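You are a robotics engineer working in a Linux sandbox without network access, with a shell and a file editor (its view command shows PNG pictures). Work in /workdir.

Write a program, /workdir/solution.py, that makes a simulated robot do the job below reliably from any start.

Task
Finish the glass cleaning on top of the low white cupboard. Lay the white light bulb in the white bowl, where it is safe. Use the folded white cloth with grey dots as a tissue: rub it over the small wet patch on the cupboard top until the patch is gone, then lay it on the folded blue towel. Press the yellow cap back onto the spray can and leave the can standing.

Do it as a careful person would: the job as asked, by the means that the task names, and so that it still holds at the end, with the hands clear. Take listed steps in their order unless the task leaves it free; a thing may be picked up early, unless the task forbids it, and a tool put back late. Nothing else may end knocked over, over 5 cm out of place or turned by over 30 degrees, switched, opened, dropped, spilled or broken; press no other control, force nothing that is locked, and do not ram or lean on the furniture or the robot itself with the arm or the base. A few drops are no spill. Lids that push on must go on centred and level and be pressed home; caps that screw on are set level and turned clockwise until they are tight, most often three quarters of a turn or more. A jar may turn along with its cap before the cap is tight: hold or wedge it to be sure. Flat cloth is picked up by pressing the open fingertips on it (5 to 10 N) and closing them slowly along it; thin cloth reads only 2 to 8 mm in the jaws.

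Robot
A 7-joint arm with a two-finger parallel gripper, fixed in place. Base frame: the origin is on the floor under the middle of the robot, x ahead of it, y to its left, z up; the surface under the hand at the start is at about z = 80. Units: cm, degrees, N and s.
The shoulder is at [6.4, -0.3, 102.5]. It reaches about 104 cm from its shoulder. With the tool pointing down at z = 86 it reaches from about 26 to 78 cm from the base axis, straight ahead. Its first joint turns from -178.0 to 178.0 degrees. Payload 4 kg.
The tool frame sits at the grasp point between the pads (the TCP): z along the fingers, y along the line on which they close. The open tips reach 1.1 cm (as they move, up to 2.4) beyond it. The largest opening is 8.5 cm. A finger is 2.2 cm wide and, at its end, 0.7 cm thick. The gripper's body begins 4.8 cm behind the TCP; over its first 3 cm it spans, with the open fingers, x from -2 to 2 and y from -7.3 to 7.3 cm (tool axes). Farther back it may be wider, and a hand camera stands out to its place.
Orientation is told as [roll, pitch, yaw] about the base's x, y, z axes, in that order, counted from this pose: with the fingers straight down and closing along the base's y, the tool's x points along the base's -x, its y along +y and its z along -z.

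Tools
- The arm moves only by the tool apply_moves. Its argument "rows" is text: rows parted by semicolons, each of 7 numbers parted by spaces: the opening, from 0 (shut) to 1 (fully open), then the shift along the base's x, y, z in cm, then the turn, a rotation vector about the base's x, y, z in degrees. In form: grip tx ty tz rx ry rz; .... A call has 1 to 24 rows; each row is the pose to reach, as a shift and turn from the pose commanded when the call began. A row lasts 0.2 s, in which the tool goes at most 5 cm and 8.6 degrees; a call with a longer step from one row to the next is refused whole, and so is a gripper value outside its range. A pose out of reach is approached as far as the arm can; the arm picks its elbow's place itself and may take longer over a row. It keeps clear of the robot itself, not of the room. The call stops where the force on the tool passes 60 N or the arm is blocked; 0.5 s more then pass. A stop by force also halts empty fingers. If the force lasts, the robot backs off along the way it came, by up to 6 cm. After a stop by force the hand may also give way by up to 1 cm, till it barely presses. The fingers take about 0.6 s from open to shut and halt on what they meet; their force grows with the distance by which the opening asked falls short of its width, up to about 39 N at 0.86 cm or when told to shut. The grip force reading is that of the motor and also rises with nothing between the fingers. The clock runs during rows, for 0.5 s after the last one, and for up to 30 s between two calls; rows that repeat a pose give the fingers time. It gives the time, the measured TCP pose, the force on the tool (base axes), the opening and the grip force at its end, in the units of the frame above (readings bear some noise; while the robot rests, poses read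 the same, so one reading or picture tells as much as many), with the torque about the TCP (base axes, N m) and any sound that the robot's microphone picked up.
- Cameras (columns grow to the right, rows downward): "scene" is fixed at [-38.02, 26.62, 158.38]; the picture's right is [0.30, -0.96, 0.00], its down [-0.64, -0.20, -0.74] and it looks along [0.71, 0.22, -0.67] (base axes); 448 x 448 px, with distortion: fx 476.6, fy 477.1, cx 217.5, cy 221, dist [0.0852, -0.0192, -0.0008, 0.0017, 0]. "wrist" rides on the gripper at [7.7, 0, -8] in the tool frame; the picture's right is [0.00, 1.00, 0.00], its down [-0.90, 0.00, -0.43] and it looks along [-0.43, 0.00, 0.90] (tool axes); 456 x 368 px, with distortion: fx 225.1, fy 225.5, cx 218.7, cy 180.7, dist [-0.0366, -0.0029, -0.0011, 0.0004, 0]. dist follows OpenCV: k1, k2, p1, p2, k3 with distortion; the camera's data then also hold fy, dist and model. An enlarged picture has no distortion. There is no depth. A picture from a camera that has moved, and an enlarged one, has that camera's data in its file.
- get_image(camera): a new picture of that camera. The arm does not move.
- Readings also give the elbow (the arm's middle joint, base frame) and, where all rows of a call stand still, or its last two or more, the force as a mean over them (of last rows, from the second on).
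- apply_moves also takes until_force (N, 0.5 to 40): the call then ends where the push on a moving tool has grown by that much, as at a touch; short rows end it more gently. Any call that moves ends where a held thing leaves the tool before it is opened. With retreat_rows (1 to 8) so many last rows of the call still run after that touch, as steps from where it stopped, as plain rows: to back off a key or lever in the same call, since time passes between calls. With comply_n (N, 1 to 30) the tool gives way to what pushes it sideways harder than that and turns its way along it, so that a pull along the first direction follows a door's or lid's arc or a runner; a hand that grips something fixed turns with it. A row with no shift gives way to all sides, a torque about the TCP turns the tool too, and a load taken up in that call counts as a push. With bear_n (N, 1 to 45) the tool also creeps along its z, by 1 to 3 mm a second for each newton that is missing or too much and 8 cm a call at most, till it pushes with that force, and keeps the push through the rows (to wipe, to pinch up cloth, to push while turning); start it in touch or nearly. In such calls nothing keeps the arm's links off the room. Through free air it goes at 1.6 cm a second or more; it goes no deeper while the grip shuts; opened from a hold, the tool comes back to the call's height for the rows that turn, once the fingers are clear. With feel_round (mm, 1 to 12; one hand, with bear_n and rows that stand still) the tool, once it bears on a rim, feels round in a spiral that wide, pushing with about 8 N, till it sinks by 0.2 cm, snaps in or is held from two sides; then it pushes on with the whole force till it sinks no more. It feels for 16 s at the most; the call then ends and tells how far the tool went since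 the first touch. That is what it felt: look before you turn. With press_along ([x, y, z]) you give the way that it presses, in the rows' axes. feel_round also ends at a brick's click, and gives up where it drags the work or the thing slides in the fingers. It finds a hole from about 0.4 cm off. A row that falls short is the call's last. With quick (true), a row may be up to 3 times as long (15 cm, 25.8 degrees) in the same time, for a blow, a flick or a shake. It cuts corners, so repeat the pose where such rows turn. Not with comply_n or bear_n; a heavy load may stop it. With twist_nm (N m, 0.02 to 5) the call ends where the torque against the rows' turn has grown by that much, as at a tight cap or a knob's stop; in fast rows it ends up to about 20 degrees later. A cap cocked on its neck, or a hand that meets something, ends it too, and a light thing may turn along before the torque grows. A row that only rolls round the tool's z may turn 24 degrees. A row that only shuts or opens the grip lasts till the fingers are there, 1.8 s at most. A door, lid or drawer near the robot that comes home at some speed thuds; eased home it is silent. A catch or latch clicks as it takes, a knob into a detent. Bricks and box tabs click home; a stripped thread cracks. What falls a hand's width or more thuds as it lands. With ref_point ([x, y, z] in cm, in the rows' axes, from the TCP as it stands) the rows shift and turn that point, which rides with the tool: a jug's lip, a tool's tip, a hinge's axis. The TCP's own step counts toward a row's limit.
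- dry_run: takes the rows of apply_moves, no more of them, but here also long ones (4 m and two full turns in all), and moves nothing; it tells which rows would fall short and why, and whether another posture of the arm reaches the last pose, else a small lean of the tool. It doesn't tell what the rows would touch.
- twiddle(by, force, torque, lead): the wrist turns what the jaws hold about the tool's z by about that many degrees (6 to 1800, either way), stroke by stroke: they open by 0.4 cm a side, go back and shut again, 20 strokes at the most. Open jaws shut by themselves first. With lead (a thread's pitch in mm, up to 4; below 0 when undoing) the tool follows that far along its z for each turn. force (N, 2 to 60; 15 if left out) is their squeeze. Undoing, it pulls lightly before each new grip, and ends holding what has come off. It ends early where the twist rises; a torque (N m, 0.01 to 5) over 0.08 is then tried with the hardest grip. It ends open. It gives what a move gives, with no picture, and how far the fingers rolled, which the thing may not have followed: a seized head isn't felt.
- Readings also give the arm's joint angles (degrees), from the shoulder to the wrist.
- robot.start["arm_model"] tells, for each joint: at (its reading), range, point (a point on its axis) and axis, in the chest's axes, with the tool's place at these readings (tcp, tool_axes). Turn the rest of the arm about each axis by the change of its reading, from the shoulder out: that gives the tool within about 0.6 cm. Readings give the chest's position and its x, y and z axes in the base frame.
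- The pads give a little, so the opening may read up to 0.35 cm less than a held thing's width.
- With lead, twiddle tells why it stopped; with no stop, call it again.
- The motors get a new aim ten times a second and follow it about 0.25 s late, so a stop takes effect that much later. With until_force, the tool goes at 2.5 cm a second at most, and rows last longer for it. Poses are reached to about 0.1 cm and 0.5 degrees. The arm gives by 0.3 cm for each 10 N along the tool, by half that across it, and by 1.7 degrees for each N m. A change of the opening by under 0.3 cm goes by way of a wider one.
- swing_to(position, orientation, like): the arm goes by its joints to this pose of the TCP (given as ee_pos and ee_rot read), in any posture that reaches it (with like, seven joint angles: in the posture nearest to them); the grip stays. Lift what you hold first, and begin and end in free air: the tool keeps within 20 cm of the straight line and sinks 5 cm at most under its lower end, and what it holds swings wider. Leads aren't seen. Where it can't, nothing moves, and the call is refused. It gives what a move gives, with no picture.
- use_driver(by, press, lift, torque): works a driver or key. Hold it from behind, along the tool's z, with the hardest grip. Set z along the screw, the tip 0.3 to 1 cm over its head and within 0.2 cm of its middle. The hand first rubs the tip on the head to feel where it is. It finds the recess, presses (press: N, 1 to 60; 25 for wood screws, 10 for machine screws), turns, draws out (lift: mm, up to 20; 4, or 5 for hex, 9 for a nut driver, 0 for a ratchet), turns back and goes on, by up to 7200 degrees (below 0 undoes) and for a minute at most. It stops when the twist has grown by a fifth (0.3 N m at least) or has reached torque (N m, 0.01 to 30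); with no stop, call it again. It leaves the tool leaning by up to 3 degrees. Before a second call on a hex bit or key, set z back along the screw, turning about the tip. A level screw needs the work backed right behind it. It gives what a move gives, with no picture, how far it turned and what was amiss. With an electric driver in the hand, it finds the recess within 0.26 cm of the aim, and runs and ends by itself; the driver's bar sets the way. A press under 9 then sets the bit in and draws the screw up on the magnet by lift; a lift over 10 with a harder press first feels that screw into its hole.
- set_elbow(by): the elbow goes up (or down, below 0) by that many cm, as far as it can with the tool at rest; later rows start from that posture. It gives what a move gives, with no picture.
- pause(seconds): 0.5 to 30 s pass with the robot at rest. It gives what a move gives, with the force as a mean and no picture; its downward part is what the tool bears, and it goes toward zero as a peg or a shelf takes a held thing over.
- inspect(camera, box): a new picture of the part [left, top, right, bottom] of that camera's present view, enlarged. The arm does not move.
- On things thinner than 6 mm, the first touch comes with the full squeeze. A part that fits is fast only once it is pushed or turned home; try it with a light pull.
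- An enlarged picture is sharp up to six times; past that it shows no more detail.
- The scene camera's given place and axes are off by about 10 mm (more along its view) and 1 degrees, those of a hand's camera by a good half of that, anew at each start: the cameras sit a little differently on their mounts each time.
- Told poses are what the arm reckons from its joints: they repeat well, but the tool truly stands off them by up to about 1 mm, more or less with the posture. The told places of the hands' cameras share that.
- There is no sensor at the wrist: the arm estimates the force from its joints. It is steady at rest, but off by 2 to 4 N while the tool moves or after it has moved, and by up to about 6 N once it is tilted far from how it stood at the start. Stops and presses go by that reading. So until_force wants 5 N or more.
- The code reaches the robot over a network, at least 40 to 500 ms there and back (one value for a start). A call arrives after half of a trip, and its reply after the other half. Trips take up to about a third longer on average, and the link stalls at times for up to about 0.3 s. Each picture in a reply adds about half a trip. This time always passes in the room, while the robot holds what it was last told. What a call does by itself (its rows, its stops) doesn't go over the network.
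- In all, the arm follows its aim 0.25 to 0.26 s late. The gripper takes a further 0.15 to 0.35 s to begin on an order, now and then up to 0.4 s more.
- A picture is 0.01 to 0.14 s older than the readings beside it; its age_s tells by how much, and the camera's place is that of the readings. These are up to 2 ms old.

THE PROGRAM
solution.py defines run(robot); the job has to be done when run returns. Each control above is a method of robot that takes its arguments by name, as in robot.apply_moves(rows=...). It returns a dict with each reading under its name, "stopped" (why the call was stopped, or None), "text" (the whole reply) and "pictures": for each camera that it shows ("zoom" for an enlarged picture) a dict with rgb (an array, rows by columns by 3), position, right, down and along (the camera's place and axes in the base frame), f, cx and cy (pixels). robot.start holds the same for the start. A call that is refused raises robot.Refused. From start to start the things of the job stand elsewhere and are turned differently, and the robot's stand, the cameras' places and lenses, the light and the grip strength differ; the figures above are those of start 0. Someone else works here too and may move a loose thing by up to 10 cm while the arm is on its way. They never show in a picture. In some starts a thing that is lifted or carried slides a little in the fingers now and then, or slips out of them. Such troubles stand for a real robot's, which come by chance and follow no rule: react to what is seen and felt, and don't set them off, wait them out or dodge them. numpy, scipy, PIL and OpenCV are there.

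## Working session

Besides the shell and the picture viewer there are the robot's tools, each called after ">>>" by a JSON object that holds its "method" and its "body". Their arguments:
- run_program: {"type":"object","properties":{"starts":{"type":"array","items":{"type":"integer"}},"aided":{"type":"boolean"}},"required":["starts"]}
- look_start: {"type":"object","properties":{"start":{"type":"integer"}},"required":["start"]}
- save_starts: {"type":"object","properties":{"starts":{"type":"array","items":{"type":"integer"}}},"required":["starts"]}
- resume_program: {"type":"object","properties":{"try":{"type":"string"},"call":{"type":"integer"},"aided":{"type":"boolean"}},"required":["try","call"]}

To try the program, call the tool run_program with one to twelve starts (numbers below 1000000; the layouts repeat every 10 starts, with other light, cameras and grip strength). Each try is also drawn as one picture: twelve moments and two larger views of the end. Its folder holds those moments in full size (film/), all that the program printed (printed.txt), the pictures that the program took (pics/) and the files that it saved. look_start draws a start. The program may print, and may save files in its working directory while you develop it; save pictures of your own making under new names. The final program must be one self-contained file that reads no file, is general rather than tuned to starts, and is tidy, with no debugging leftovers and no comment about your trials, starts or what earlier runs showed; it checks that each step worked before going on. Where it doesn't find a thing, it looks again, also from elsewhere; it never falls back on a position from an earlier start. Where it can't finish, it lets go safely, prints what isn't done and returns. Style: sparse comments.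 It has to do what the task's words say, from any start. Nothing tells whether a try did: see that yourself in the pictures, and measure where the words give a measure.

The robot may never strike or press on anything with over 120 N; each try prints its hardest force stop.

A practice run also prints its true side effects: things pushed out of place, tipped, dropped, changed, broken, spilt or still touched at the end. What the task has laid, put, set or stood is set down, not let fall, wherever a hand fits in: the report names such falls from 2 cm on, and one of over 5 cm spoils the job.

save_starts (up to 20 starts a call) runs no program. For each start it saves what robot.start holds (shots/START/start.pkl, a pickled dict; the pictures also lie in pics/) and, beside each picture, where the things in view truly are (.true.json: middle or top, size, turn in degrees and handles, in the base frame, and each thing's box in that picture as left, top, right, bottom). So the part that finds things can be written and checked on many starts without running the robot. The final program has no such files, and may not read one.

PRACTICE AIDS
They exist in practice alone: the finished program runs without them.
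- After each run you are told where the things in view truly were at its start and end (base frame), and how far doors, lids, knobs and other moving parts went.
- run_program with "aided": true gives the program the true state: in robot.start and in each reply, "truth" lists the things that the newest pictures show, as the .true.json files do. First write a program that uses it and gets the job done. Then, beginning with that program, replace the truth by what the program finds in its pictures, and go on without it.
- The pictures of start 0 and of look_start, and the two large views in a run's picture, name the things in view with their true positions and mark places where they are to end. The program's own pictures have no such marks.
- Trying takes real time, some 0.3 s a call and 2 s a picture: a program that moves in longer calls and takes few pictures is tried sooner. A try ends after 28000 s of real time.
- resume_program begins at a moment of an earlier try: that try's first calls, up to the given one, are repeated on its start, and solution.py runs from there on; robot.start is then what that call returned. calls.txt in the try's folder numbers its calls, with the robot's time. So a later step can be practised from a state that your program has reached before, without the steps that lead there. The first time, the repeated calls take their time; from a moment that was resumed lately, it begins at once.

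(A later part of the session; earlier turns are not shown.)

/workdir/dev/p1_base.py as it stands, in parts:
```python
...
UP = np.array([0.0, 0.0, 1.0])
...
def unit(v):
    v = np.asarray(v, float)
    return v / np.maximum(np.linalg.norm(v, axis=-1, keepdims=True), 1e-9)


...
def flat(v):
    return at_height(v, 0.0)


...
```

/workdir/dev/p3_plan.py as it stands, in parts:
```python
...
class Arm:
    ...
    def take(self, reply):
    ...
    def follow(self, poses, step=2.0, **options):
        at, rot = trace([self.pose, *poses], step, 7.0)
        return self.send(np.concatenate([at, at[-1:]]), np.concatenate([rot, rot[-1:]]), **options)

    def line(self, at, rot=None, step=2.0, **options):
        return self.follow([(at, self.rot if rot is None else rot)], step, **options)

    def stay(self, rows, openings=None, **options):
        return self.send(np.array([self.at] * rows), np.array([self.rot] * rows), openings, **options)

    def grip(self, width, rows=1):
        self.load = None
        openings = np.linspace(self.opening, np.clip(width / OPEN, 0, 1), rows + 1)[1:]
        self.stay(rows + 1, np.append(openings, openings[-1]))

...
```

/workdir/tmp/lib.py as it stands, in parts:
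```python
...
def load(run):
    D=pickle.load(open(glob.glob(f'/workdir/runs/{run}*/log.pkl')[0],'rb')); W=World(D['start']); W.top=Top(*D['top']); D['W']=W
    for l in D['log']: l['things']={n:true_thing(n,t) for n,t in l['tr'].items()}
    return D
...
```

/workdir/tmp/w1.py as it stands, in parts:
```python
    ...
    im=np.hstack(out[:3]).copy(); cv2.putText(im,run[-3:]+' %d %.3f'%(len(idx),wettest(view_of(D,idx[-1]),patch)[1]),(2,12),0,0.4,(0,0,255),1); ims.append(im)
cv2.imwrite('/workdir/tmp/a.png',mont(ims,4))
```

>>> {"method": "run_program", "body": {"starts": [300,301,302,303,304,305,306,307,308,309]}}

```text
start 300: the program ran to its end; ended at 389 s after 146 calls; force stops 0; side effects: none; picture: runs/031_start300/film.png
truly, at the start (base frame, cm): light bulb middle [19.3, 75.5, 82.9], turned -150.0 degrees; serving bowl middle [52.5, 39.8, 84.0], turned -135.0 degrees; folded cleaning cloth middle [14.8, 46.1, 81.0], turned 112.0 degrees; folded hand towel middle [33.2, 29.0, 82.7], turned -135.0 degrees; furniture polish can middle [22.7, 64.7, 89.7], turned -100.0 degrees
truly, at the end (base frame, cm): light bulb middle [52.7, 39.8, 83.8], turned -155.0 degrees; serving bowl middle [52.5, 39.8, 84.0], turned -135.0 degrees; folded cleaning cloth middle [33.6, 27.8, 86.5], turned 92.0 degrees; folded hand towel middle [32.7, 29.2, 82.7], turned -137.0 degrees; furniture polish can middle [22.7, 64.6, 89.7], turned -100.0 degrees; lid middle [22.7, 64.6, 99.0], turned -99.0 degrees
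truly, parts that move: left low cupboard door turns from 0 (shut) to 108 (open) degrees: 0 at the start, 0 to 0 on the way, 0 at the end; right low cupboard door turns from 0 (shut) to 108 (open) degrees: 0 at the start, 0 to 0 on the way, 0 at the end
done

start 301: the program ran to its end; ended at 318 s after 142 calls; force stops 0; side effects: none; picture: runs/031_start301/film.png
truly, at the start (base frame, cm): light bulb middle [17.7, 74.2, 82.9], turned 103.0 degrees; serving bowl middle [56.1, 43.4, 84.0], turned -135.0 degrees; folded cleaning cloth middle [22.0, 48.3, 81.0], turned 43.0 degrees; folded hand towel middle [36.8, 32.5, 82.7], turned -135.0 degrees; furniture polish can middle [30.3, 65.2, 89.7], turned 79.0 degrees
truly, at the end (base frame, cm): light bulb middle [56.0, 43.2, 83.8], turned 103.0 degrees; serving bowl middle [56.1, 43.3, 84.0], turned -135.0 degrees; folded cleaning cloth middle [36.4, 31.7, 86.5], turned -3.0 degrees; folded hand towel middle [36.8, 32.5, 82.7], turned -135.0 degrees; furniture polish can middle [30.2, 65.2, 89.7], turned 79.0 degrees; lid middle [30.2, 65.2, 99.0], turned -124.0 degrees
truly, parts that move: left low cupboard door turns from 0 (shut) to 108 (open) degrees: 0 at the start, 0 to 0 on the way, 0 at the end; right low cupboard door turns from 0 (shut) to 108 (open) degrees: 0 at the start, 0 to 0 on the way, 0 at the end
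done

start 302: the program ran to its end; ended at 427 s after 166 calls; force stops 0; side effects: none; picture: runs/031_start302/film.png
truly, at the start (base frame, cm): light bulb middle [10.8, 84.4, 82.9], turned 39.0 degrees; serving bowl middle [52.5, 39.8, 84.0], turned -135.0 degrees; folded cleaning cloth middle [14.7, 48.2, 81.0], turned 69.0 degrees; folded hand towel middle [33.2, 29.0, 82.7], turned -135.0 degrees; furniture polish can middle [27.7, 66.5, 89.7], turned -104.0 degrees; lid middle [37.5, 54.5, 82.6], turned -135.0 degrees
truly, at the end (base frame, cm): light bulb middle [52.1, 39.4, 83.9], turned 38.0 degrees; serving bowl middle [52.5, 39.8, 84.0], turned -135.0 degrees; folded cleaning cloth middle [32.4, 28.3, 86.5], turned 96.0 degrees; folded hand towel middle [32.3, 29.2, 82.7], turned -139.0 degrees; furniture polish can middle [27.7, 66.5, 89.7], turned -105.0 degrees; lid middle [27.7, 66.5, 99.0], turned -109.0 degrees
truly, parts that move: left low cupboard door turns from 0 (shut) to 108 (open) degrees: 0 at the start, 0 to 0 on the way, 0 at the end; right low cupboard door turns from 0 (shut) to 108 (open) degrees: 0 at the start, 0 to 0 on the way, 0 at the end
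fit_cap: it slipped out of the fingers
done

start 303: the program ran to its end; ended at 346 s after 137 calls; force stops 0; side effects: none; picture: runs/031_start303/film.png
truly, at the start (base frame, cm): light bulb middle [12.2, 77.4, 82.9], turned -47.0 degrees; serving bowl middle [52.5, 46.9, 84.0], turned -135.0 degrees; folded cleaning cloth middle [16.3, 54.4, 81.0], turned -135.0 degrees; folded hand towel middle [33.2, 36.1, 82.7], turned -135.0 degrees; furniture polish can middle [26.4, 64.5, 89.7], turned 141.0 degrees
truly, at the end (base frame, cm): light bulb middle [52.4, 46.9, 83.8], turned -41.0 degrees; serving bowl middle [52.5, 46.9, 84.0], turned -135.0 degrees; folded cleaning cloth middle [32.9, 35.2, 86.5], turned -170.0 degrees; folded hand towel middle [33.2, 36.1, 82.7], turned -135.0 degrees; furniture polish can middle [26.4, 64.5, 89.7], turned 141.0 degrees; lid middle [26.4, 64.5, 99.0], turned -165.0 degrees
truly, parts that move: left low cupboard door turns from 0 (shut) to 108 (open) degrees: 0 at the start, 0 to 0 on the way, 0 at the end; right low cupboard door turns from 0 (shut) to 108 (open) degrees: 0 at the start, 0 to 0 on the way, 0 at the end
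done

start 304: the program ran to its end; ended at 310 s after 138 calls; force stops 0; side effects: none; picture: runs/031_start304/film.png
truly, at the start (base frame, cm): light bulb middle [54.3, 56.9, 82.9], turned -180.0 degrees; serving bowl middle [65.3, -4.0, 84.0], turned 180.0 degrees; folded cleaning cloth middle [46.4, 24.9, 81.0], turned 11.0 degrees; folded hand towel middle [44.0, 2.0, 82.7], turned 180.0 degrees; furniture polish can middle [65.7, 25.4, 89.7], turned 102.0 degrees
truly, at the end (base frame, cm): light bulb middle [65.2, -3.9, 83.7], turned 178.0 degrees; serving bowl middle [65.3, -4.0, 84.0], turned 180.0 degrees; folded cleaning cloth middle [43.6, 1.8, 86.5], turned -50.0 degrees; folded hand towel middle [44.0, 2.0, 82.7], turned 180.0 degrees; furniture polish can middle [65.7, 25.4, 89.7], turned 102.0 degrees; lid middle [65.7, 25.4, 99.0], turned 147.0 degrees
truly, parts that move: left low cupboard door turns from 0 (shut) to 108 (open) degrees: 0 at the start, 0 to 0 on the way, -0 at the end; right low cupboard door turns from 0 (shut) to 108 (open) degrees: 0 at the start, 0 to 0 on the way, 0 at the end
done

start 305: the program ran to its end; ended at 282 s after 128 calls; force stops 0; side effects: none; picture: runs/031_start305/film.png
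truly, at the start (base frame, cm): light bulb middle [16.0, 78.3, 82.9], turned 115.0 degrees; serving bowl middle [56.1, 43.4, 84.0], turned -135.0 degrees; folded cleaning cloth middle [21.1, 52.8, 81.0], turned -26.0 degrees; folded hand towel middle [36.8, 32.5, 82.7], turned -135.0 degrees; furniture polish can middle [27.6, 70.2, 89.7], turned -60.0 degrees
truly, at the end (base frame, cm): light bulb middle [56.0, 43.3, 83.7], turned 119.0 degrees; serving bowl middle [56.1, 43.3, 84.0], turned -135.0 degrees; folded cleaning cloth middle [36.1, 32.6, 88.2], turned 11.0 degrees; folded hand towel middle [36.8, 32.5, 82.7], turned -135.0 degrees; furniture polish can middle [27.6, 70.2, 89.7], turned -59.0 degrees; lid middle [27.6, 70.2, 99.0], turned -119.0 degrees
truly, parts that move: left low cupboard door turns from 0 (shut) to 108 (open) degrees: 0 at the start, 0 to 0 on the way, -0 at the end; right low cupboard door turns from 0 (shut) to 108 (open) degrees: 0 at the start, 0 to 0 on the way, 0 at the end
done

start 306: the program ran to its end; ended at 329 s after 139 calls; force stops 0; side effects: none; picture: runs/031_start306/film.png
truly, at the start (base frame, cm): light bulb middle [16.5, 78.2, 82.9], turned 62.0 degrees; serving bowl middle [56.1, 43.4, 84.0], turned -135.0 degrees; folded cleaning cloth middle [22.1, 52.3, 81.0], turned 96.0 degrees; folded hand towel middle [36.8, 32.5, 82.7], turned -135.0 degrees; furniture polish can middle [30.2, 72.3, 89.7], turned 78.0 degrees
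truly, at the end (base frame, cm): light bulb middle [55.8, 43.3, 83.8], turned 51.0 degrees; serving bowl middle [56.0, 43.3, 84.0], turned -135.0 degrees; folded cleaning cloth middle [35.3, 31.5, 88.0], turned 103.0 degrees; folded hand towel middle [36.8, 32.5, 82.7], turned -135.0 degrees; furniture polish can middle [30.2, 72.3, 89.7], turned 79.0 degrees; lid middle [30.2, 72.3, 99.0], turned -122.0 degrees
truly, parts that move: left low cupboard door turns from 0 (shut) to 108 (open) degrees: 0 at the start, 0 to 0 on the way, 0 at the end; right low cupboard door turns from 0 (shut) to 108 (open) degrees: 0 at the start, 0 to 0 on the way, 0 at the end
done

start 307: the program ran to its end; ended at 341 s after 142 calls; force stops 0; side effects: none; picture: runs/031_start307/film.png
truly, at the start (base frame, cm): light bulb middle [27.5, 79.5, 82.9], turned -58.0 degrees; serving bowl middle [56.1, 43.4, 84.0], turned -135.0 degrees; folded cleaning cloth middle [24.1, 51.8, 81.0], turned -63.0 degrees; folded hand towel middle [36.8, 32.5, 82.7], turned -135.0 degrees; furniture polish can middle [35.7, 67.2, 89.7], turned -48.0 degrees; lid middle [41.0, 58.0, 82.6], turned -135.0 degrees
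truly, at the end (base frame, cm): light bulb middle [55.7, 43.8, 83.9], turned -57.0 degrees; serving bowl middle [56.1, 43.4, 84.0], turned -135.0 degrees; folded cleaning cloth middle [35.7, 31.7, 86.5], turned -81.0 degrees; folded hand towel middle [36.3, 32.6, 82.7], turned -137.0 degrees; furniture polish can middle [35.6, 67.2, 89.7], turned -48.0 degrees; lid middle [35.6, 67.2, 99.0], turned -127.0 degrees
truly, parts that move: left low cupboard door turns from 0 (shut) to 108 (open) degrees: 0 at the start, 0 to 0 on the way, -0 at the end; right low cupboard door turns from 0 (shut) to 108 (open) degrees: 0 at the start, 0 to 0 on the way, 0 at the end
done

start 308: the program ran to its end; ended at 305 s after 125 calls; force stops 0; side effects: none; picture: runs/031_start308/film.png
truly, at the start (base frame, cm): light bulb middle [27.6, 69.1, 82.9], turned 50.0 degrees; serving bowl middle [52.5, 39.8, 84.0], turned -135.0 degrees; folded cleaning cloth middle [13.7, 49.5, 81.0], turned -35.0 degrees; folded hand towel middle [33.2, 29.0, 82.7], turned -135.0 degrees; furniture polish can middle [28.9, 57.9, 89.7], turned -87.0 degrees
truly, at the end (base frame, cm): light bulb middle [52.2, 39.5, 83.9], turned 66.0 degrees; serving bowl middle [52.5, 39.8, 84.0], turned -135.0 degrees; folded cleaning cloth middle [31.9, 29.8, 88.3], turned 5.0 degrees; folded hand towel middle [33.2, 29.0, 82.7], turned -135.0 degrees; furniture polish can middle [28.9, 57.8, 89.7], turned -87.0 degrees; lid middle [28.9, 57.8, 99.0], turned -171.0 degrees
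truly, parts that move: left low cupboard door turns from 0 (shut) to 108 (open) degrees: 0 at the start, 0 to 0 on the way, 0 at the end; right low cupboard door turns from 0 (shut) to 108 (open) degrees: 0 at the start, 0 to 0 on the way, 0 at the end
done

start 309: the program ran to its end; ended at 302 s after 128 calls; force stops 0; side effects: none; picture: runs/031_start309/film.png
truly, at the start (base frame, cm): light bulb middle [75.1, 50.2, 82.9], turned 56.0 degrees; serving bowl middle [70.3, -9.0, 84.0], turned 180.0 degrees; folded cleaning cloth middle [50.6, 23.0, 81.0], turned -83.0 degrees; folded hand towel middle [49.0, -3.0, 82.7], turned 180.0 degrees; furniture polish can middle [68.5, 29.4, 89.7], turned 79.0 degrees
truly, at the end (base frame, cm): light bulb middle [69.5, -9.1, 83.9], turned 52.0 degrees; serving bowl middle [70.2, -9.1, 84.0], turned 179.0 degrees; folded cleaning cloth middle [48.9, -3.9, 86.5], turned -133.0 degrees; folded hand towel middle [49.0, -3.0, 82.7], turned 180.0 degrees; furniture polish can middle [68.5, 29.3, 89.7], turned 79.0 degrees; lid middle [68.5, 29.3, 99.0], turned -156.0 degrees
truly, parts that move: left low cupboard door turns from 0 (shut) to 108 (open) degrees: 0 at the start, 0 to 0 on the way, 0 at the end; right low cupboard door turns from 0 (shut) to 108 (open) degrees: 0 at the start, 0 to 0 on the way, 0 at the end
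done
```

View /workdir/runs/031_start305/film.png

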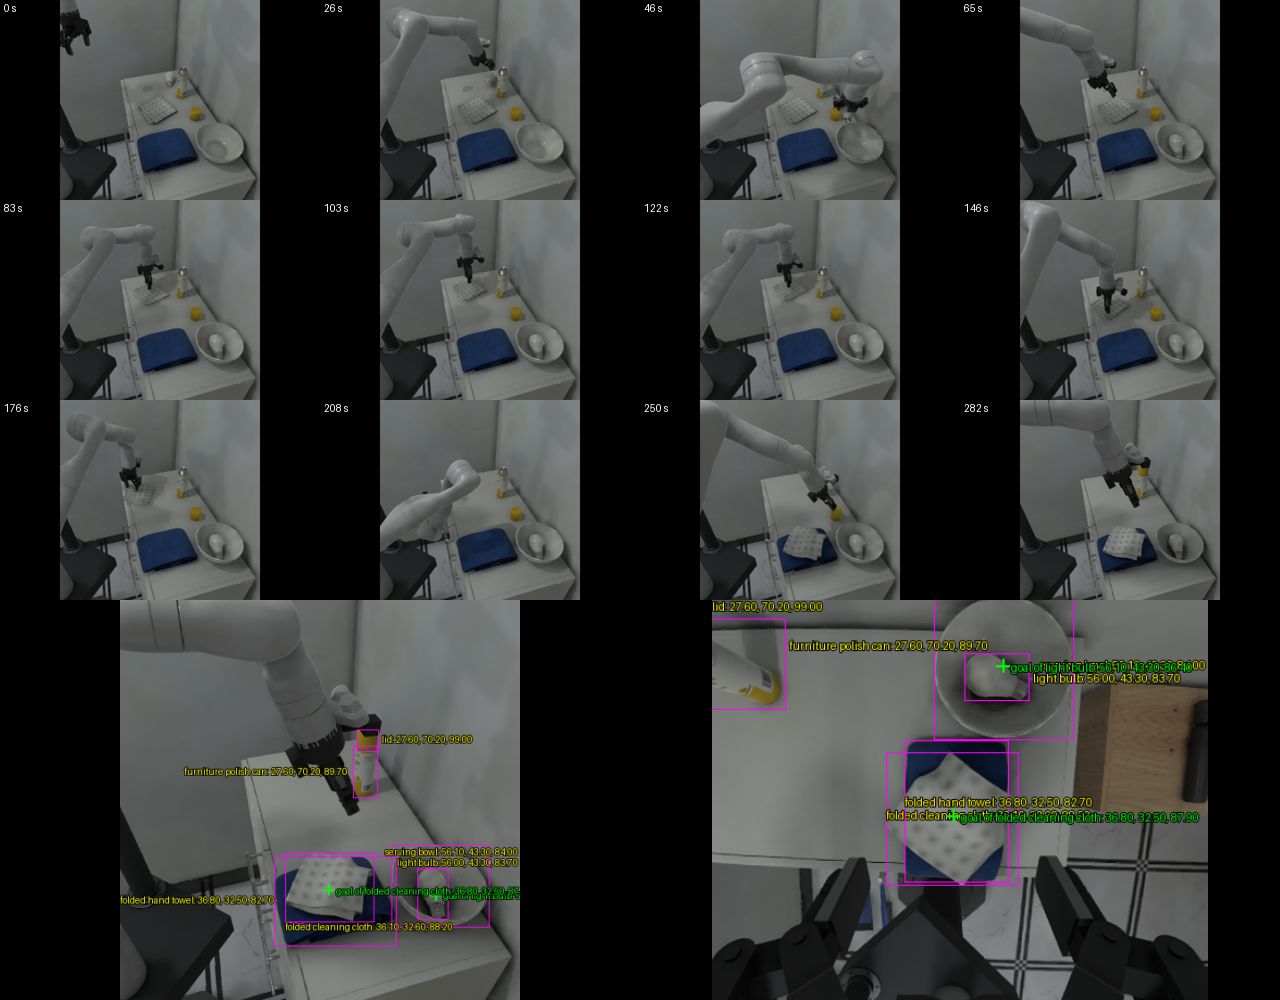

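```bash
cd /workdir && ls runs/031_start305 runs/031_start305/film; ls runs/031_start305/pics | tail -30; cat runs/031_start305/calls.txt | cut -c1-200 | tail -50
```

```text
runs/031_start305:
calls.txt
film
film.png
pics
printed.txt
solution.py

runs/031_start305/film:
00_0s.png
01_26s.png
02_46s.png
03_65s.png
04_83s.png
05_103s.png
06_122s.png
07_146s.png
08_176s.png
09_208s.png
10_250s.png
11_282s.png
087_wrist.json
087_wrist.png
090_wrist.json
090_wrist.png
092_wrist.json
092_wrist.png
103_wrist.json
103_wrist.png
111_wrist.json
111_wrist.png
122_wrist.json
122_wrist.png
132_wrist.json
132_wrist.png
135_wrist.json
135_wrist.png
136_wrist.json
136_wrist.png
138_wrist.json
138_wrist.png
144_wrist.json
144_wrist.png
152_wrist.json
152_wrist.png
155_wrist.json
155_wrist.png
157_wrist.json
157_wrist.png
159_wrist.json
159_wrist.png
79 179.1 s apply_moves
80 179.2 s get_image
81 181.9 s apply_moves
82 184.5 s apply_moves
83 186.3 s apply_moves
84 189.7 s apply_moves
85 190.9 s apply_moves
86 192.9 s apply_moves
87 193.0 s get_image
88 196.1 s apply_moves
89 203.6 s swing_to
90 207.8 s apply_moves
91 211.8 s apply_moves
92 214.1 s apply_moves
93 217.5 s apply_moves
94 222.8 s apply_moves
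95 222.8 s get_image
96 226.8 s apply_moves
97 228.3 s apply_moves
98 229.3 s apply_moves
99 230.7 s apply_moves
100 233.0 s apply_moves
101 235.4 s apply_moves
102 245.1 s swing_to
103 246.8 s apply_moves
104 246.9 s get_image
105 249.8 s apply_moves
106 249.9 s get_image
107 250.2 s get_image
108 251.7 s apply_moves
109 251.8 s get_image
110 253.6 s apply_moves
111 255.8 s apply_moves
112 257.6 s apply_moves
113 259.2 s apply_moves
114 262.9 s apply_moves
115 263.0 s get_image
116 265.1 s apply_moves
117 266.2 s apply_moves
118 269.4 s apply_moves
119 272.8 s apply_moves
120 274.2 s apply_moves
121 275.9 s apply_moves
122 276.1 s get_image
123 277.6 s apply_moves
124 277.7 s get_image
125 279.6 s apply_moves
126 279.7 s get_image
127 282.1 s apply_moves
128 282.2 s get_image
```

```bash
cd /workdir && python - <<'EOF'
import cv2,glob,numpy as np
ims=[]
for s in range(300,310):
    f=sorted(glob.glob(f'runs/031_start{s}/film/*.png'))[-1]
    im=cv2.imread(f); 
    ims.append(im)
print(ims[0].shape)
def prep(im,t):
    c=im[130:448,110:448]
    c=cv2.resize(c,None,fx=1.15,fy=1.15,interpolation=cv2.INTER_CUBIC)
    c=np.clip(c*(190/np.percentile(c,97)),0,255).astype(np.uint8)
    cv2.putText(c,t,(5,20),0,0.7,(0,0,255),2); return c
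t=[prep(im,str(300+i)) for i,im in enumerate(ims)]
t+= [np.zeros_like(t[0])]*2
cv2.imwrite('tmp/a.png',np.vstack([np.hstack(t[i:i+4]) for i in (0,4,8)]))
EOF
cmp solution.py runs/031_start305/solution.py && echo same
```

```text
(400, 640, 3)
same
```

View /workdir/tmp/a.png

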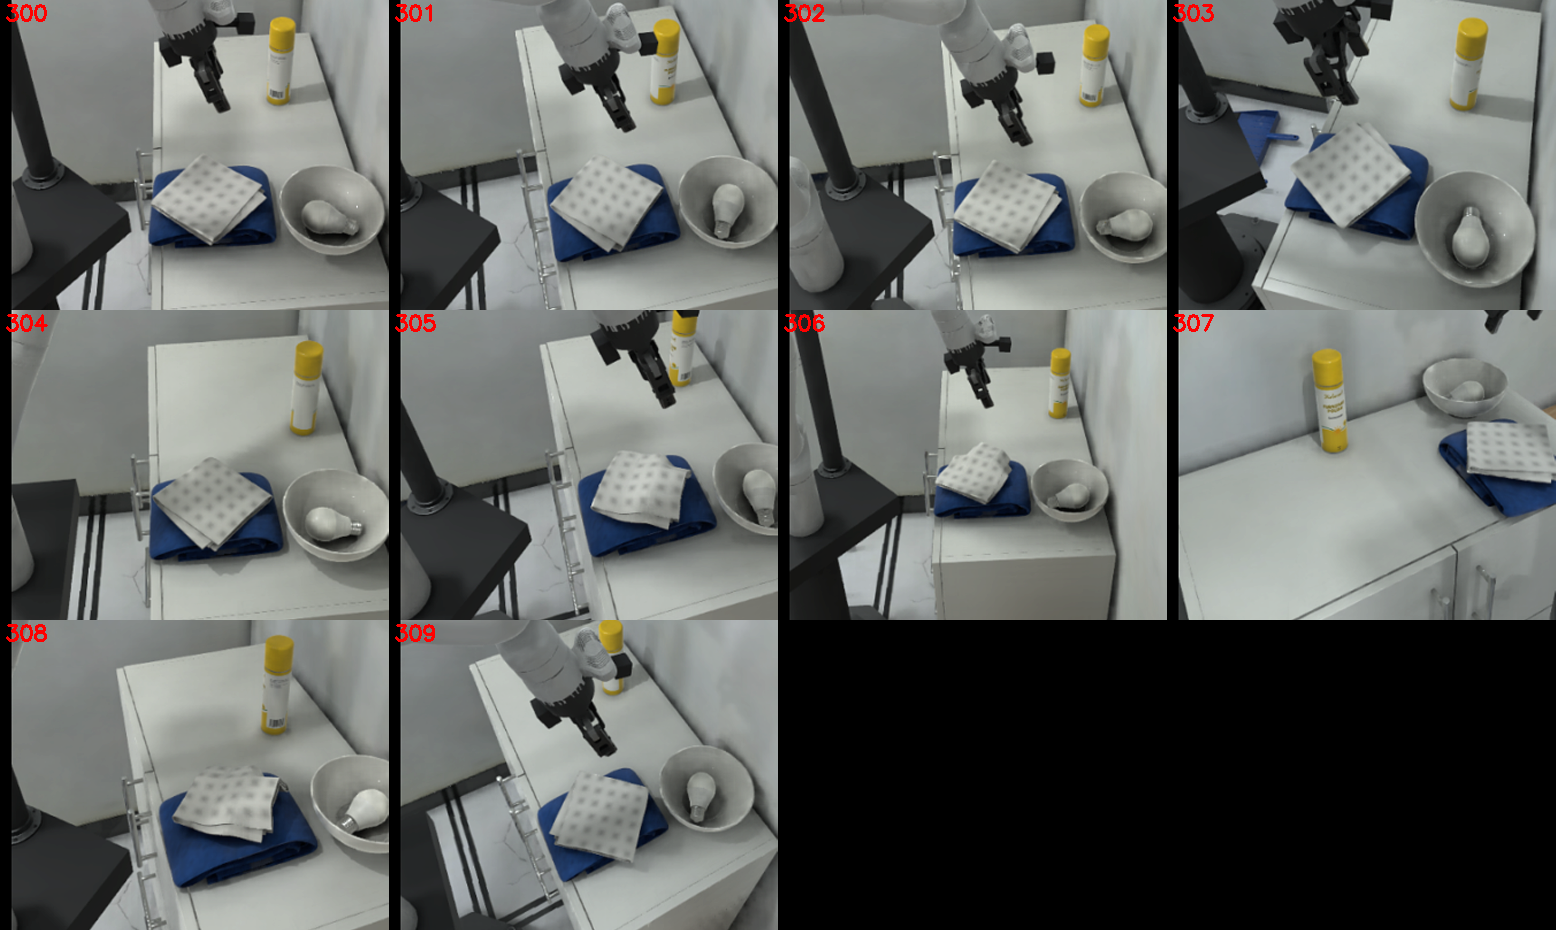

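```bash
cd /workdir && cp solution.py tmp/final_v1.py && for s in 300 301 302 303 304 305 306 307 308 309; do echo -n "$s: "; grep -n swing_to runs/031_start$s/calls.txt | awk '{printf "%s ", $1}' | sed 's/[0-9]*://g'; echo; done; sed -n 86,106p runs/031_start306/calls.txt | tr '\n' ';'; echo; sed -n 84,104p runs/031_start308/calls.txt | tr '\n' ';'; echo; python - <<'EOF'
import pickle,glob,numpy as np
for f in sorted(glob.glob('/workdir/runs/02[2-9]*/log.pkl')+glob.glob('/workdir/runs/030*/log.pkl')):
    D=pickle.load(open(f,'rb'))
    if not D['calls']: continue
    tr=D['calls'][-1]['tr']
    if 'cloth' in tr: print(f.split('/')[3],tr['cloth']['centre'][2],end=' | ')
EOF
```

```text
300: 1 3 107 120 
301: 2 4 103 116 
302: 1 3 109 122 
303: 1 3 98 111 
304: 1 3 99 112 
305: 1 3 89 102 
306: 1 3 100 113 
307: 1 3 103 116 
308: 2 4 86 99 
309: 1 3 89 102 
86 203.9 s apply_moves;87 209.4 s apply_moves;88 213.4 s apply_moves;89 214.7 s apply_moves;90 217.0 s apply_moves;91 217.2 s get_image;92 220.4 s apply_moves;93 223.1 s apply_moves;94 225.1 s apply_moves;95 228.9 s apply_moves;96 230.3 s apply_moves;97 232.6 s apply_moves;98 232.8 s get_image;99 235.9 s apply_moves;100 246.7 s swing_to;101 251.0 s apply_moves;102 255.1 s apply_moves;103 257.2 s apply_moves;104 260.7 s apply_moves;105 266.0 s apply_moves;106 266.2 s get_image;
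84 214.3 s get_image;85 217.2 s apply_moves;86 225.2 s swing_to;87 229.4 s apply_moves;88 233.1 s apply_moves;89 235.3 s apply_moves;90 238.6 s apply_moves;91 243.7 s apply_moves;92 244.0 s get_image;93 248.0 s apply_moves;94 249.5 s apply_moves;95 250.4 s apply_moves;96 251.8 s apply_moves;97 253.9 s apply_moves;98 256.3 s apply_moves;99 267.6 s swing_to;100 269.6 s apply_moves;101 269.6 s get_image;102 272.4 s apply_moves;103 272.4 s get_image;104 272.6 s get_image;
022_start200 81.0 | 022_start204 81.0 | 022_start207 81.0 | 023_start210 86.5 | 023_start211 86.7 | 023_start212 82.9 | 023_start214 84.5 | 023_start215 86.5 | 023_start217 86.5 | 024_start211 86.5 | 024_start212 86.5 | 024_start213 88.2 | 024_start214 80.2 | 024_start216 86.5 | 024_start218 86.5 | 025_start213 81.0 | 025_start218 81.0 | 025_start219 81.0 | 025_start220 81.0 | 025_start224 81.0 | 025_start227 81.0 | 026_start230 86.5 | 026_start231 86.5 | 026_start232 86.5 | 026_start233 86.5 | 026_start234 86.5 | 026_start237 88.1 | 026_start238 86.5 | 026_start239 88.0 | 027_start232 86.5 | 027_start233 86.5 | 027_start238 86.5 | 027_start239 86.5 | 028_start250 86.5 | 028_start251 86.5 | 028_start252 86.5 | 028_start253 86.5 | 028_start254 86.5 | 028_start255 86.5 | 028_start256 86.5 | 028_start257 86.5 | 028_start258 86.5 | 028_start259 86.4 | 028_start263 86.5 | 028_start266 86.5 | 029_start250 81.0 | 029_start251 81.0 | 029_start253 81.0 | 029_start254 81.0 | 029_start255 81.0 | 029_start256 81.0 | 029_start257 81.0 | 029_start258 81.0 | 030_start270 86.5 | 030_start271 86.5 | 030_start273 86.5 | 030_start274 80.7 | 030_start277 86.5 | 030_start279 86.5 | 
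```

```bash
cd /workdir && python - <<'EOF'
import cv2,glob,json,numpy as np
t=[]
for s in range(300,310):
    best=None
    for f in sorted(glob.glob(f'runs/031_start{s}/pics/*_wrist.json')):
        j=json.load(open(f))
        if j['along'][2]>-0.6: best=f
    im=cv2.imread(best.replace('.json','.png')); im=np.clip(im*(200/np.percentile(im,97)),0,255).astype(np.uint8)
    im=cv2.resize(im,None,fx=0.85,fy=0.85); cv2.putText(im,str(s),(5,20),0,0.7,(0,0,255),2); t.append(im)
t+=[np.zeros_like(t[0])]*2
cv2.imwrite('tmp/a.png',np.vstack([np.hstack(t[i:i+4]) for i in (0,4,8)]))
EOF
```

```text
(no output)
```

View /workdir/tmp/a.png

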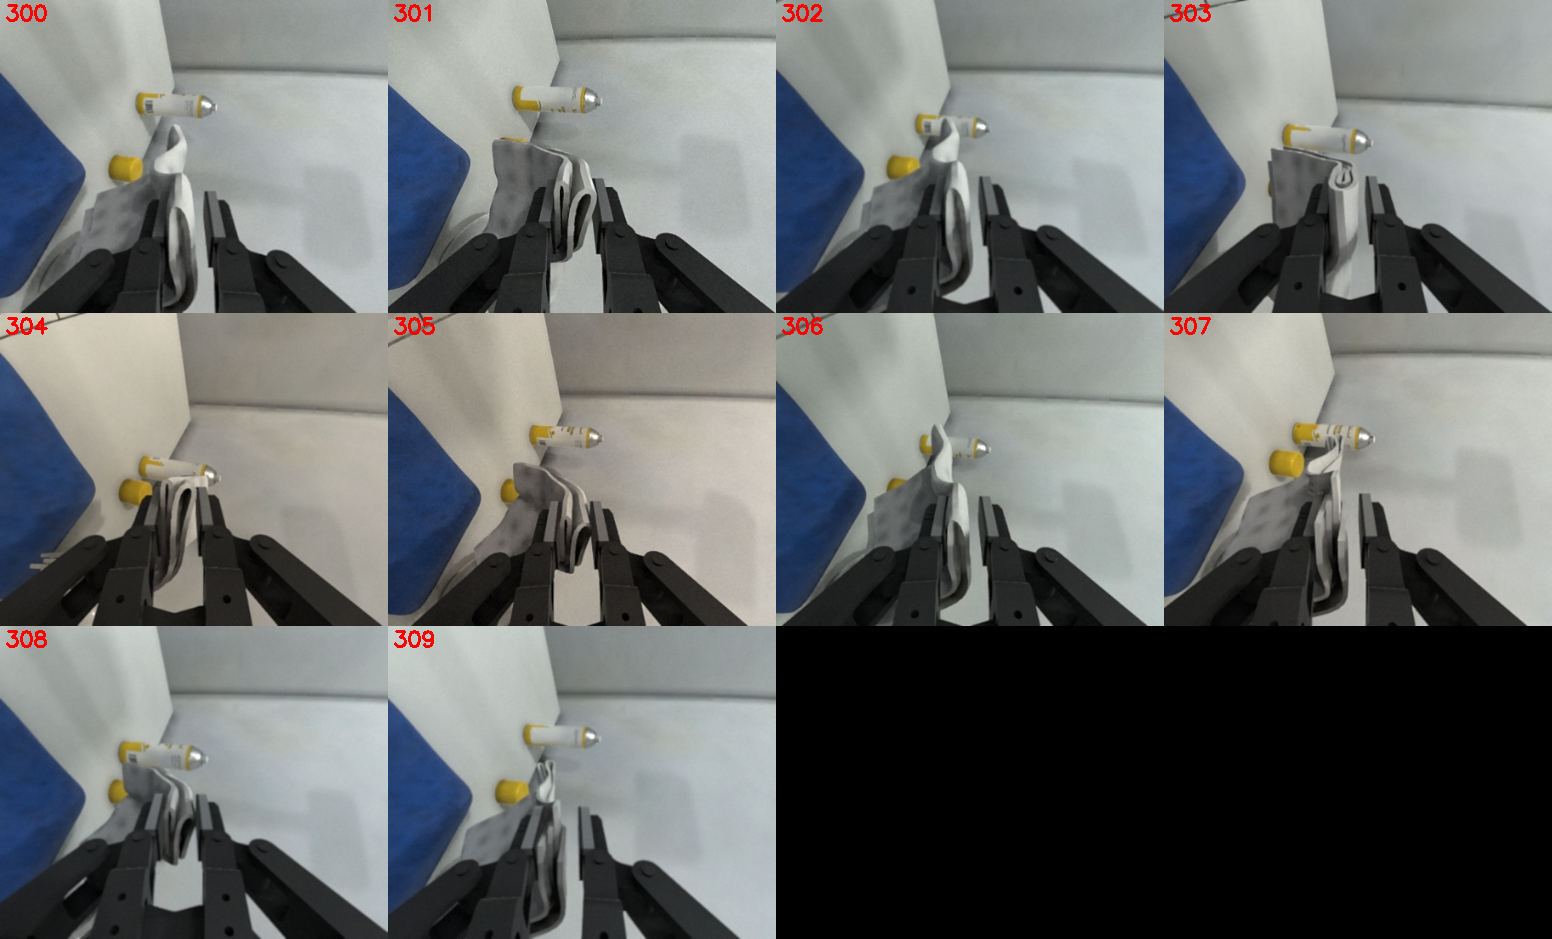

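```bash
cd /workdir && cat > dev/x_drape0.py <<'EOF'
import pickle
def cl(r):
    return [t for t in r.get('truth') or [] if 'cloth' in t['name']]
def run(robot):
    s=robot.start
    arm=Arm.__new__(Arm); arm.robot=robot; arm.opening=0.0; arm.load=None; arm.heard=''
    arm.take(robot.pause(seconds=0.5))
    def snap(tag):
        r=robot.get_image(camera='scene'); w=robot.get_image(camera='wrist')
        c=cl(r) or cl(w)
        print(tag,arm.at,arm.width,c and {k:v for k,v in c[0].items() if k in('centre','size','yaw','tilt')})
        return r,w
    r,w=snap('start')
    T={t['name']:t for t in (r['truth']+w['truth'])}
    print(T['folded cleaning cloth']); print(T['folded hand towel']); print(arm.rot)
    ahead=unit(flat(np.array(T['folded cleaning cloth']['centre'])-arm.at)); print('ahead',ahead)
    at=arm.at-13*UP-7*ahead; rot=arm.rot
    for z,a in PATH:
        arm.line(at+z*UP+a*ahead,rot,1.0); snap((z,a))
    arm.line(at-1.2*UP,rot,0.3,until_force=5.0); snap('low')
    arm.line(arm.at+0.8*UP); arm.grip(3.6)
    away=arm.at-7.0*unit(ahead+flat(rot[:,2]))+UP
    arm.follow([(away,rot),(away+6*UP,rot)]); snap('end')
PATH=[(10.5,6.75),(8,6.5),(6,4.6),(4,2.8),(1,0)]
EOF
cat dev/p1_base.py dev/p2a_view.py dev/p2b_mount.py dev/p2c_find.py dev/p3_plan.py dev/p4_job.py dev/x_drape0.py > solution.py
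```

```text
(no output)
```

>>> {"method": "resume_program", "body": {"try": "031_start305", "call": 95, "aided": true}}

```text
start 305: the program ran to its end; ended at 240 s after 26 calls; force stops 0; side effects: none; picture: runs/032_start305/film.png
truly, at the start (base frame, cm): light bulb middle [16.0, 78.3, 82.9], turned 115.0 degrees; serving bowl middle [56.1, 43.4, 84.0], turned -135.0 degrees; folded cleaning cloth middle [21.1, 52.8, 81.0], turned -26.0 degrees; folded hand towel middle [36.8, 32.5, 82.7], turned -135.0 degrees; furniture polish can middle [27.6, 70.2, 89.7], turned -60.0 degrees
truly, at the end (base frame, cm): light bulb middle [56.0, 43.3, 83.7], turned 119.0 degrees; serving bowl middle [56.1, 43.3, 84.0], turned -135.0 degrees; folded cleaning cloth middle [35.4, 32.6, 88.3], turned 7.0 degrees; folded hand towel middle [36.8, 32.5, 82.7], turned -135.0 degrees; furniture polish can middle [27.6, 70.2, 89.7], turned -60.0 degrees; right low cupboard door middle [29.6, 24.2, 64.0], turned to 0.0 degrees (shut 0.0, open 108.0); lid middle [41.0, 58.0, 82.6], turned -135.0 degrees
truly, parts that move: left low cupboard door turns from 0 (shut) to 108 (open) degrees: 0 at the start, 0 to 0 on the way, -0 at the end; right low cupboard door turns from 0 (shut) to 108 (open) degrees: 0 at the start, 0 to 0 on the way, 0 at the end
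start [ 35.12  30.55 102.04] 2.05 {'centre': [38.9, 34.8, 95.2], 'size': [16.1, 16.8, 2.0], 'yaw': -17.0, 'tilt': 54}
{'name': 'folded cleaning cloth', 'centre': [38.9, 34.8, 95.2], 'size': [16.1, 16.8, 2.0], 'yaw': -17.0, 'tilt': 54, 'foot_top_z': [86.6, 103.8]}
{'name': 'folded hand towel', 'centre': [36.8, 32.5, 82.7], 'size': [23.8, 17.6, 5.5], 'yaw': -135.0, 'tilt': 0, 'foot_top_z': [79.0, 86.3]}
[[-0.94086787 -0.07831902 -0.32959639]
 [-0.33873328  0.23252443  0.9116974 ]
 [ 0.00523596  0.96943206 -0.24530402]]
ahead [0.66458206 0.74721528 0.        ]
(10.5, 6.75) [34.91 30.38 99.51] 2.05 {'centre': [38.7, 34.6, 92.7], 'size': [16.1, 16.8, 2.0], 'yaw': -17.0, 'tilt': 54}
(8, 6.5) [34.79 30.18 97.07] 2.05 {'centre': [39.1, 36.2, 91.4], 'size': [16.1, 16.8, 2.0], 'yaw': 7.0, 'tilt': 33}
(6, 4.6) [33.47 28.75 95.04] 2.05 {'centre': [38.2, 35.7, 90.3], 'size': [16.1, 16.8, 2.0], 'yaw': 12.0, 'tilt': 22}
(4, 2.8) [32.39 27.42 93.11] 2.05 {'centre': [37.3, 34.8, 89.4], 'size': [16.1, 16.8, 2.0], 'yaw': 15.0, 'tilt': 19}
(1, 0) [30.52 25.33 89.99] 2.05 {'centre': [35.3, 33.1, 88.3], 'size': [16.1, 16.8, 2.0], 'yaw': 12.0, 'tilt': 15}
low [30.48 25.27 89.36] 2.05 {'centre': [35.2, 33.2, 88.2], 'size': [16.1, 16.8, 2.0], 'yaw': 11.0, 'tilt': 18}
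end [29.01 18.46 97.18] 3.55 {'centre': [35.4, 32.6, 88.3], 'size': [16.1, 16.8, 2.0], 'yaw': 7.0, 'tilt': 27}
```

```bash
cd /workdir && cat > tmp/dr.py <<'EOF'
import cv2,glob,json,sys,numpy as np
run=glob.glob(f'/workdir/runs/{sys.argv[1]}*')[0]
rows=[]
for cam in ('scene','wrist'):
    t=[]
    for f in sorted(glob.glob(f'{run}/pics/*_{cam}.png')):
        im=cv2.imread(f)
        if cam=='scene':
            j=json.load(open(f.replace('.png','.json'))); d=np.array(eval(sys.argv[2]))-j['position']
            x,y,z=[d@np.array(j[k]) for k in('right','down','along')]; cx,cy=int(j['cx']+j['f']*x/z),int(j['cy']+j['f']*y/z)
            im=cv2.copyMakeBorder(im,100,100,100,100,0)[cy+20:cy+180,cx+20:cx+180]; im=cv2.resize(im,(380,380),interpolation=cv2.INTER_CUBIC)
        else: im=cv2.resize(im[:, :368],(380,380))
        t.append(np.clip(im*(200/np.percentile(im,97)),0,255).astype(np.uint8))
    t=t[-8:]
    while len(t)%4: t.append(np.zeros_like(t[0]))
    rows+=[np.hstack(t[i:i+4]) for i in range(0,len(t),4)]
cv2.imwrite('/workdir/tmp/a.png',np.vstack(rows))
EOF
python tmp/dr.py 032 "[36,32,90]"
```

```text
(no output)
```

View /workdir/tmp/a.png

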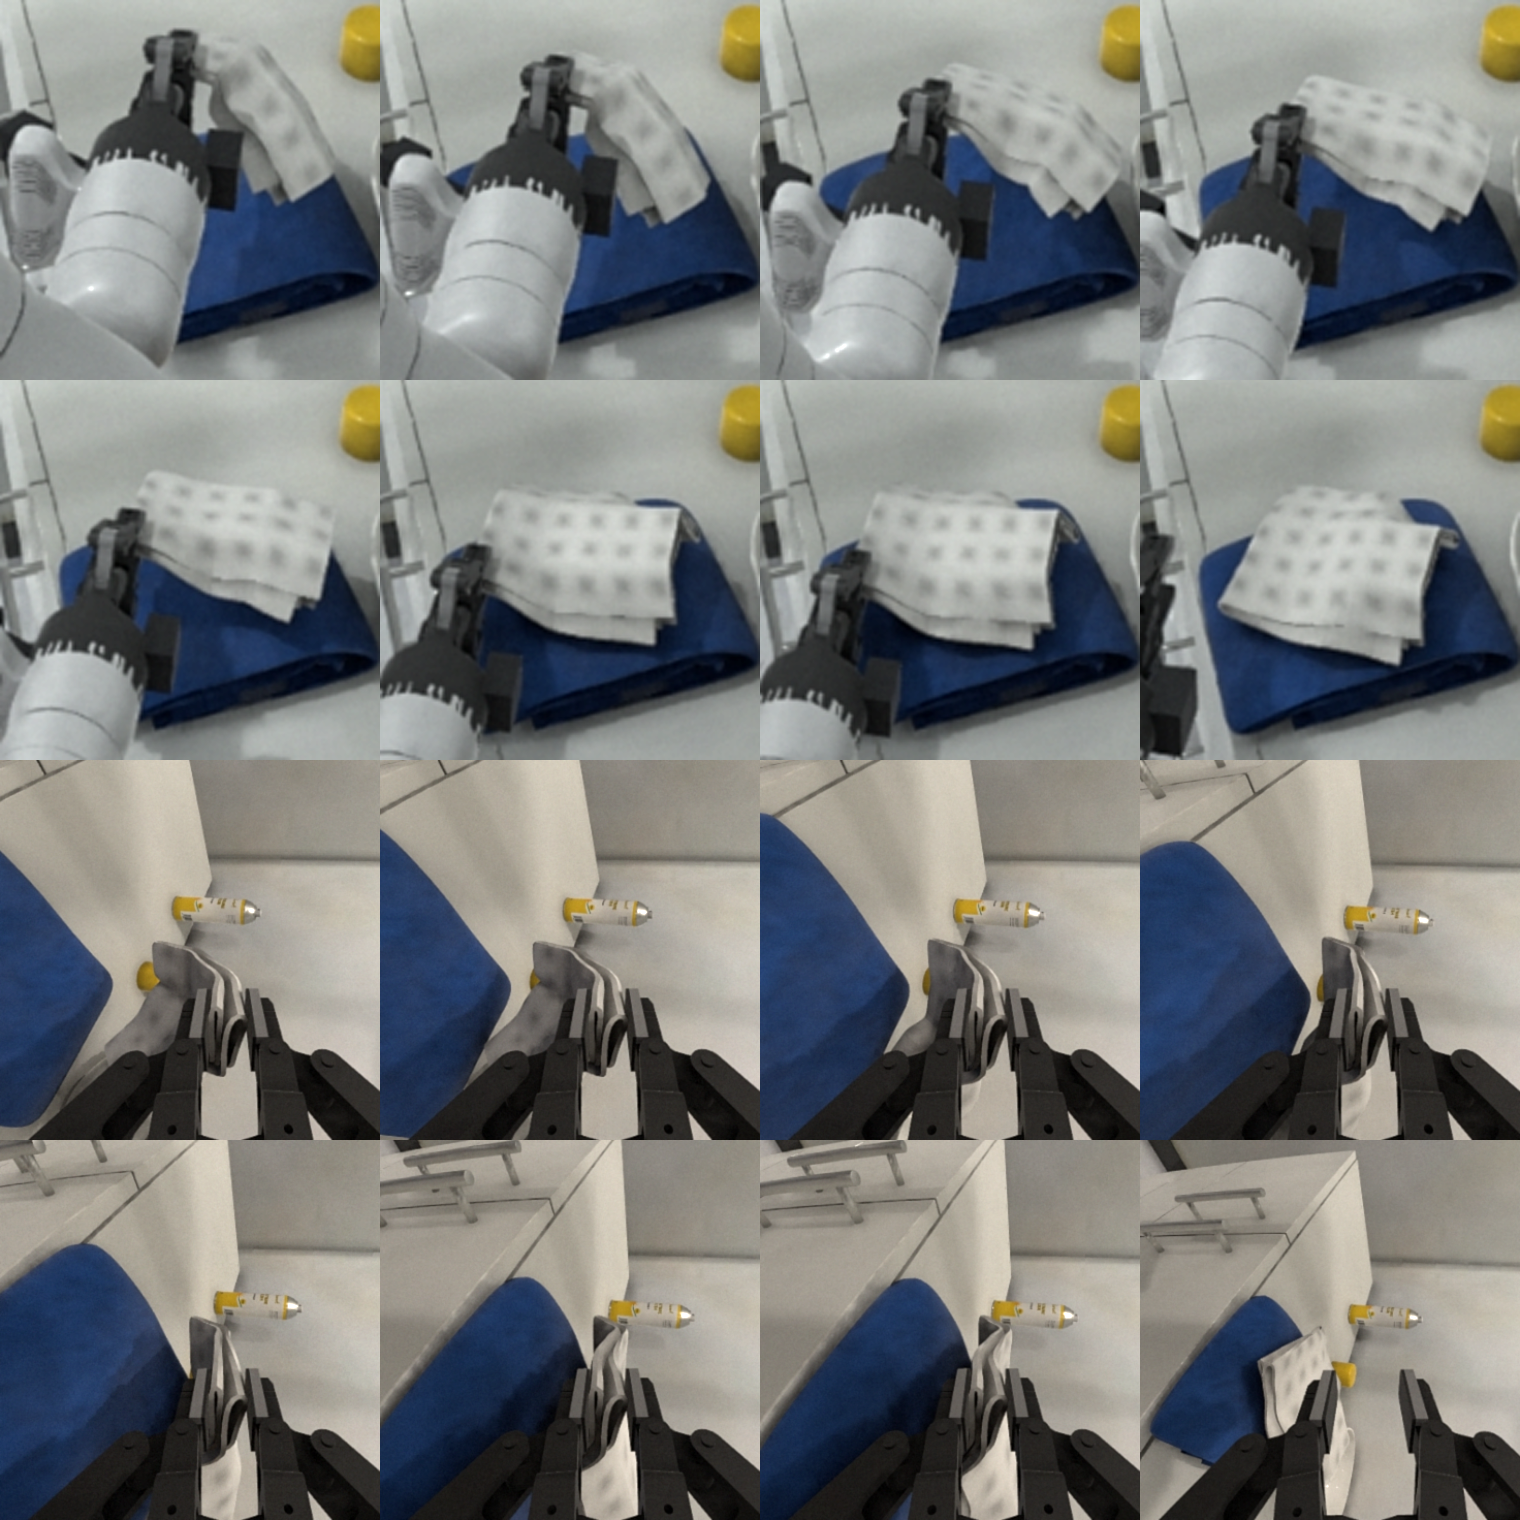

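```bash
cd /workdir && cat > dev/x_drape1.py <<'EOF'
PATHS={'old':[(13,7),(8,6.5),(1,0)],
 'line7':[(13,7),(1,0)],
 'arc7':[(13,7),(11,7),(8,3),(4,0.5),(1,0)],
 'line10':[(13,10),(11,10),(1,0)],
 'arc10':[(13,10),(11,10),(8,5.5),(4,1.5),(1,0)],
 'arc11':[(13,11),(11.5,11),(7.5,4.5),(1,0)],
 'old2':[(13,7),(8,6.5),(1,0)]}
def run(robot):
    arm=Arm.__new__(Arm); arm.robot=robot; arm.opening=0.0; arm.load=None; arm.heard=''
    arm.take(robot.pause(seconds=0.5))
    def truth():
        return {t['name'].split()[-1]:t for t in robot.get_image(camera='scene')['truth']}
    T=truth()
    if 'cloth' not in T or 'towel' not in T: T.update({t['name'].split()[-1]:t for t in robot.get_image(camera='wrist')['truth']})
    ahead=unit(flat(np.array(T['cloth']['centre'])-arm.at)); print('ahead',ahead.round(2),T['cloth']['foot_top_z'],T['cloth']['tilt'])
    at=arm.at-13*UP-7*ahead; rot=arm.rot
    for name,path in PATHS.items():
        arm.follow([(at+z*UP+a*ahead,rot) for z,a in path],1.0)
        arm.line(at-0.6*UP,rot,0.3,until_force=5.0)
        t=truth(); c=t.get('cloth'); w=t.get('towel')
        print(name,c and (c['centre'],c['tilt'],c['foot_top_z']),w and (w['centre'],w['yaw']))
        arm.follow([(at+6*UP+ahead,rot),(at+13*UP+7*ahead,rot)],1.5); arm.stay(3)
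EOF
cat dev/p1_base.py dev/p2a_view.py dev/p2b_mount.py dev/p2c_find.py dev/p3_plan.py dev/p4_job.py dev/x_drape1.py > solution.py
```

```text
(no output)
```

>>> {"method": "resume_program", "body": {"try": "031_start305", "call": 95, "aided": true}}

```text
start 305: the program ran to its end; ended at 297 s after 37 calls; force stops 0; side effects: folded cloth tipped; folded cloth is still touched; picture: runs/033_start305/film.png
truly, at the start (base frame, cm): light bulb middle [16.0, 78.3, 82.9], turned 115.0 degrees; serving bowl middle [56.1, 43.4, 84.0], turned -135.0 degrees; folded cleaning cloth middle [21.1, 52.8, 81.0], turned -26.0 degrees; folded hand towel middle [36.8, 32.5, 82.7], turned -135.0 degrees; furniture polish can middle [27.6, 70.2, 89.7], turned -60.0 degrees
truly, at the end (base frame, cm): light bulb middle [56.0, 43.3, 83.7], turned 119.0 degrees; serving bowl middle [56.1, 43.3, 84.0], turned -135.0 degrees; folded cleaning cloth middle [38.9, 35.0, 95.3], turned -17.0 degrees; folded hand towel middle [36.7, 32.5, 82.7], turned -135.0 degrees; furniture polish can middle [27.6, 70.2, 89.7], turned -60.0 degrees; lid middle [41.0, 58.0, 82.6], turned -135.0 degrees; right low cupboard door middle [29.6, 24.2, 64.0], turned to 0.0 degrees (shut 0.0, open 108.0)
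truly, parts that move: right low cupboard door turns from 0 (shut) to 108 (open) degrees: 0 at the start, 0 to 0 on the way, 0 at the end
ahead [0.67 0.75 0.  ] [86.6, 103.8] 54
old ([35.2, 33.2, 88.3], 18, [83.5, 93.1]) ([36.8, 32.5, 82.7], -135.0)
line7 ([34.8, 33.2, 88.3], 21, [83.4, 93.3]) ([36.7, 32.5, 82.7], -135.0)
arc7 ([35.0, 33.2, 88.3], 19, [83.4, 93.2]) ([36.7, 32.5, 82.7], -135.0)
line10 ([35.5, 33.3, 87.8], 15, [84.5, 91.2]) ([36.7, 32.5, 82.7], -135.0)
arc10 ([35.5, 33.3, 87.6], 14, [84.1, 91.2]) ([36.7, 32.5, 82.7], -135.0)
arc11 ([35.6, 33.3, 87.8], 14, [84.3, 91.2]) ([36.7, 32.5, 82.7], -135.0)
old2 ([35.2, 33.4, 88.1], 17, [83.5, 92.8]) ([36.7, 32.5, 82.7], -135.0)
```

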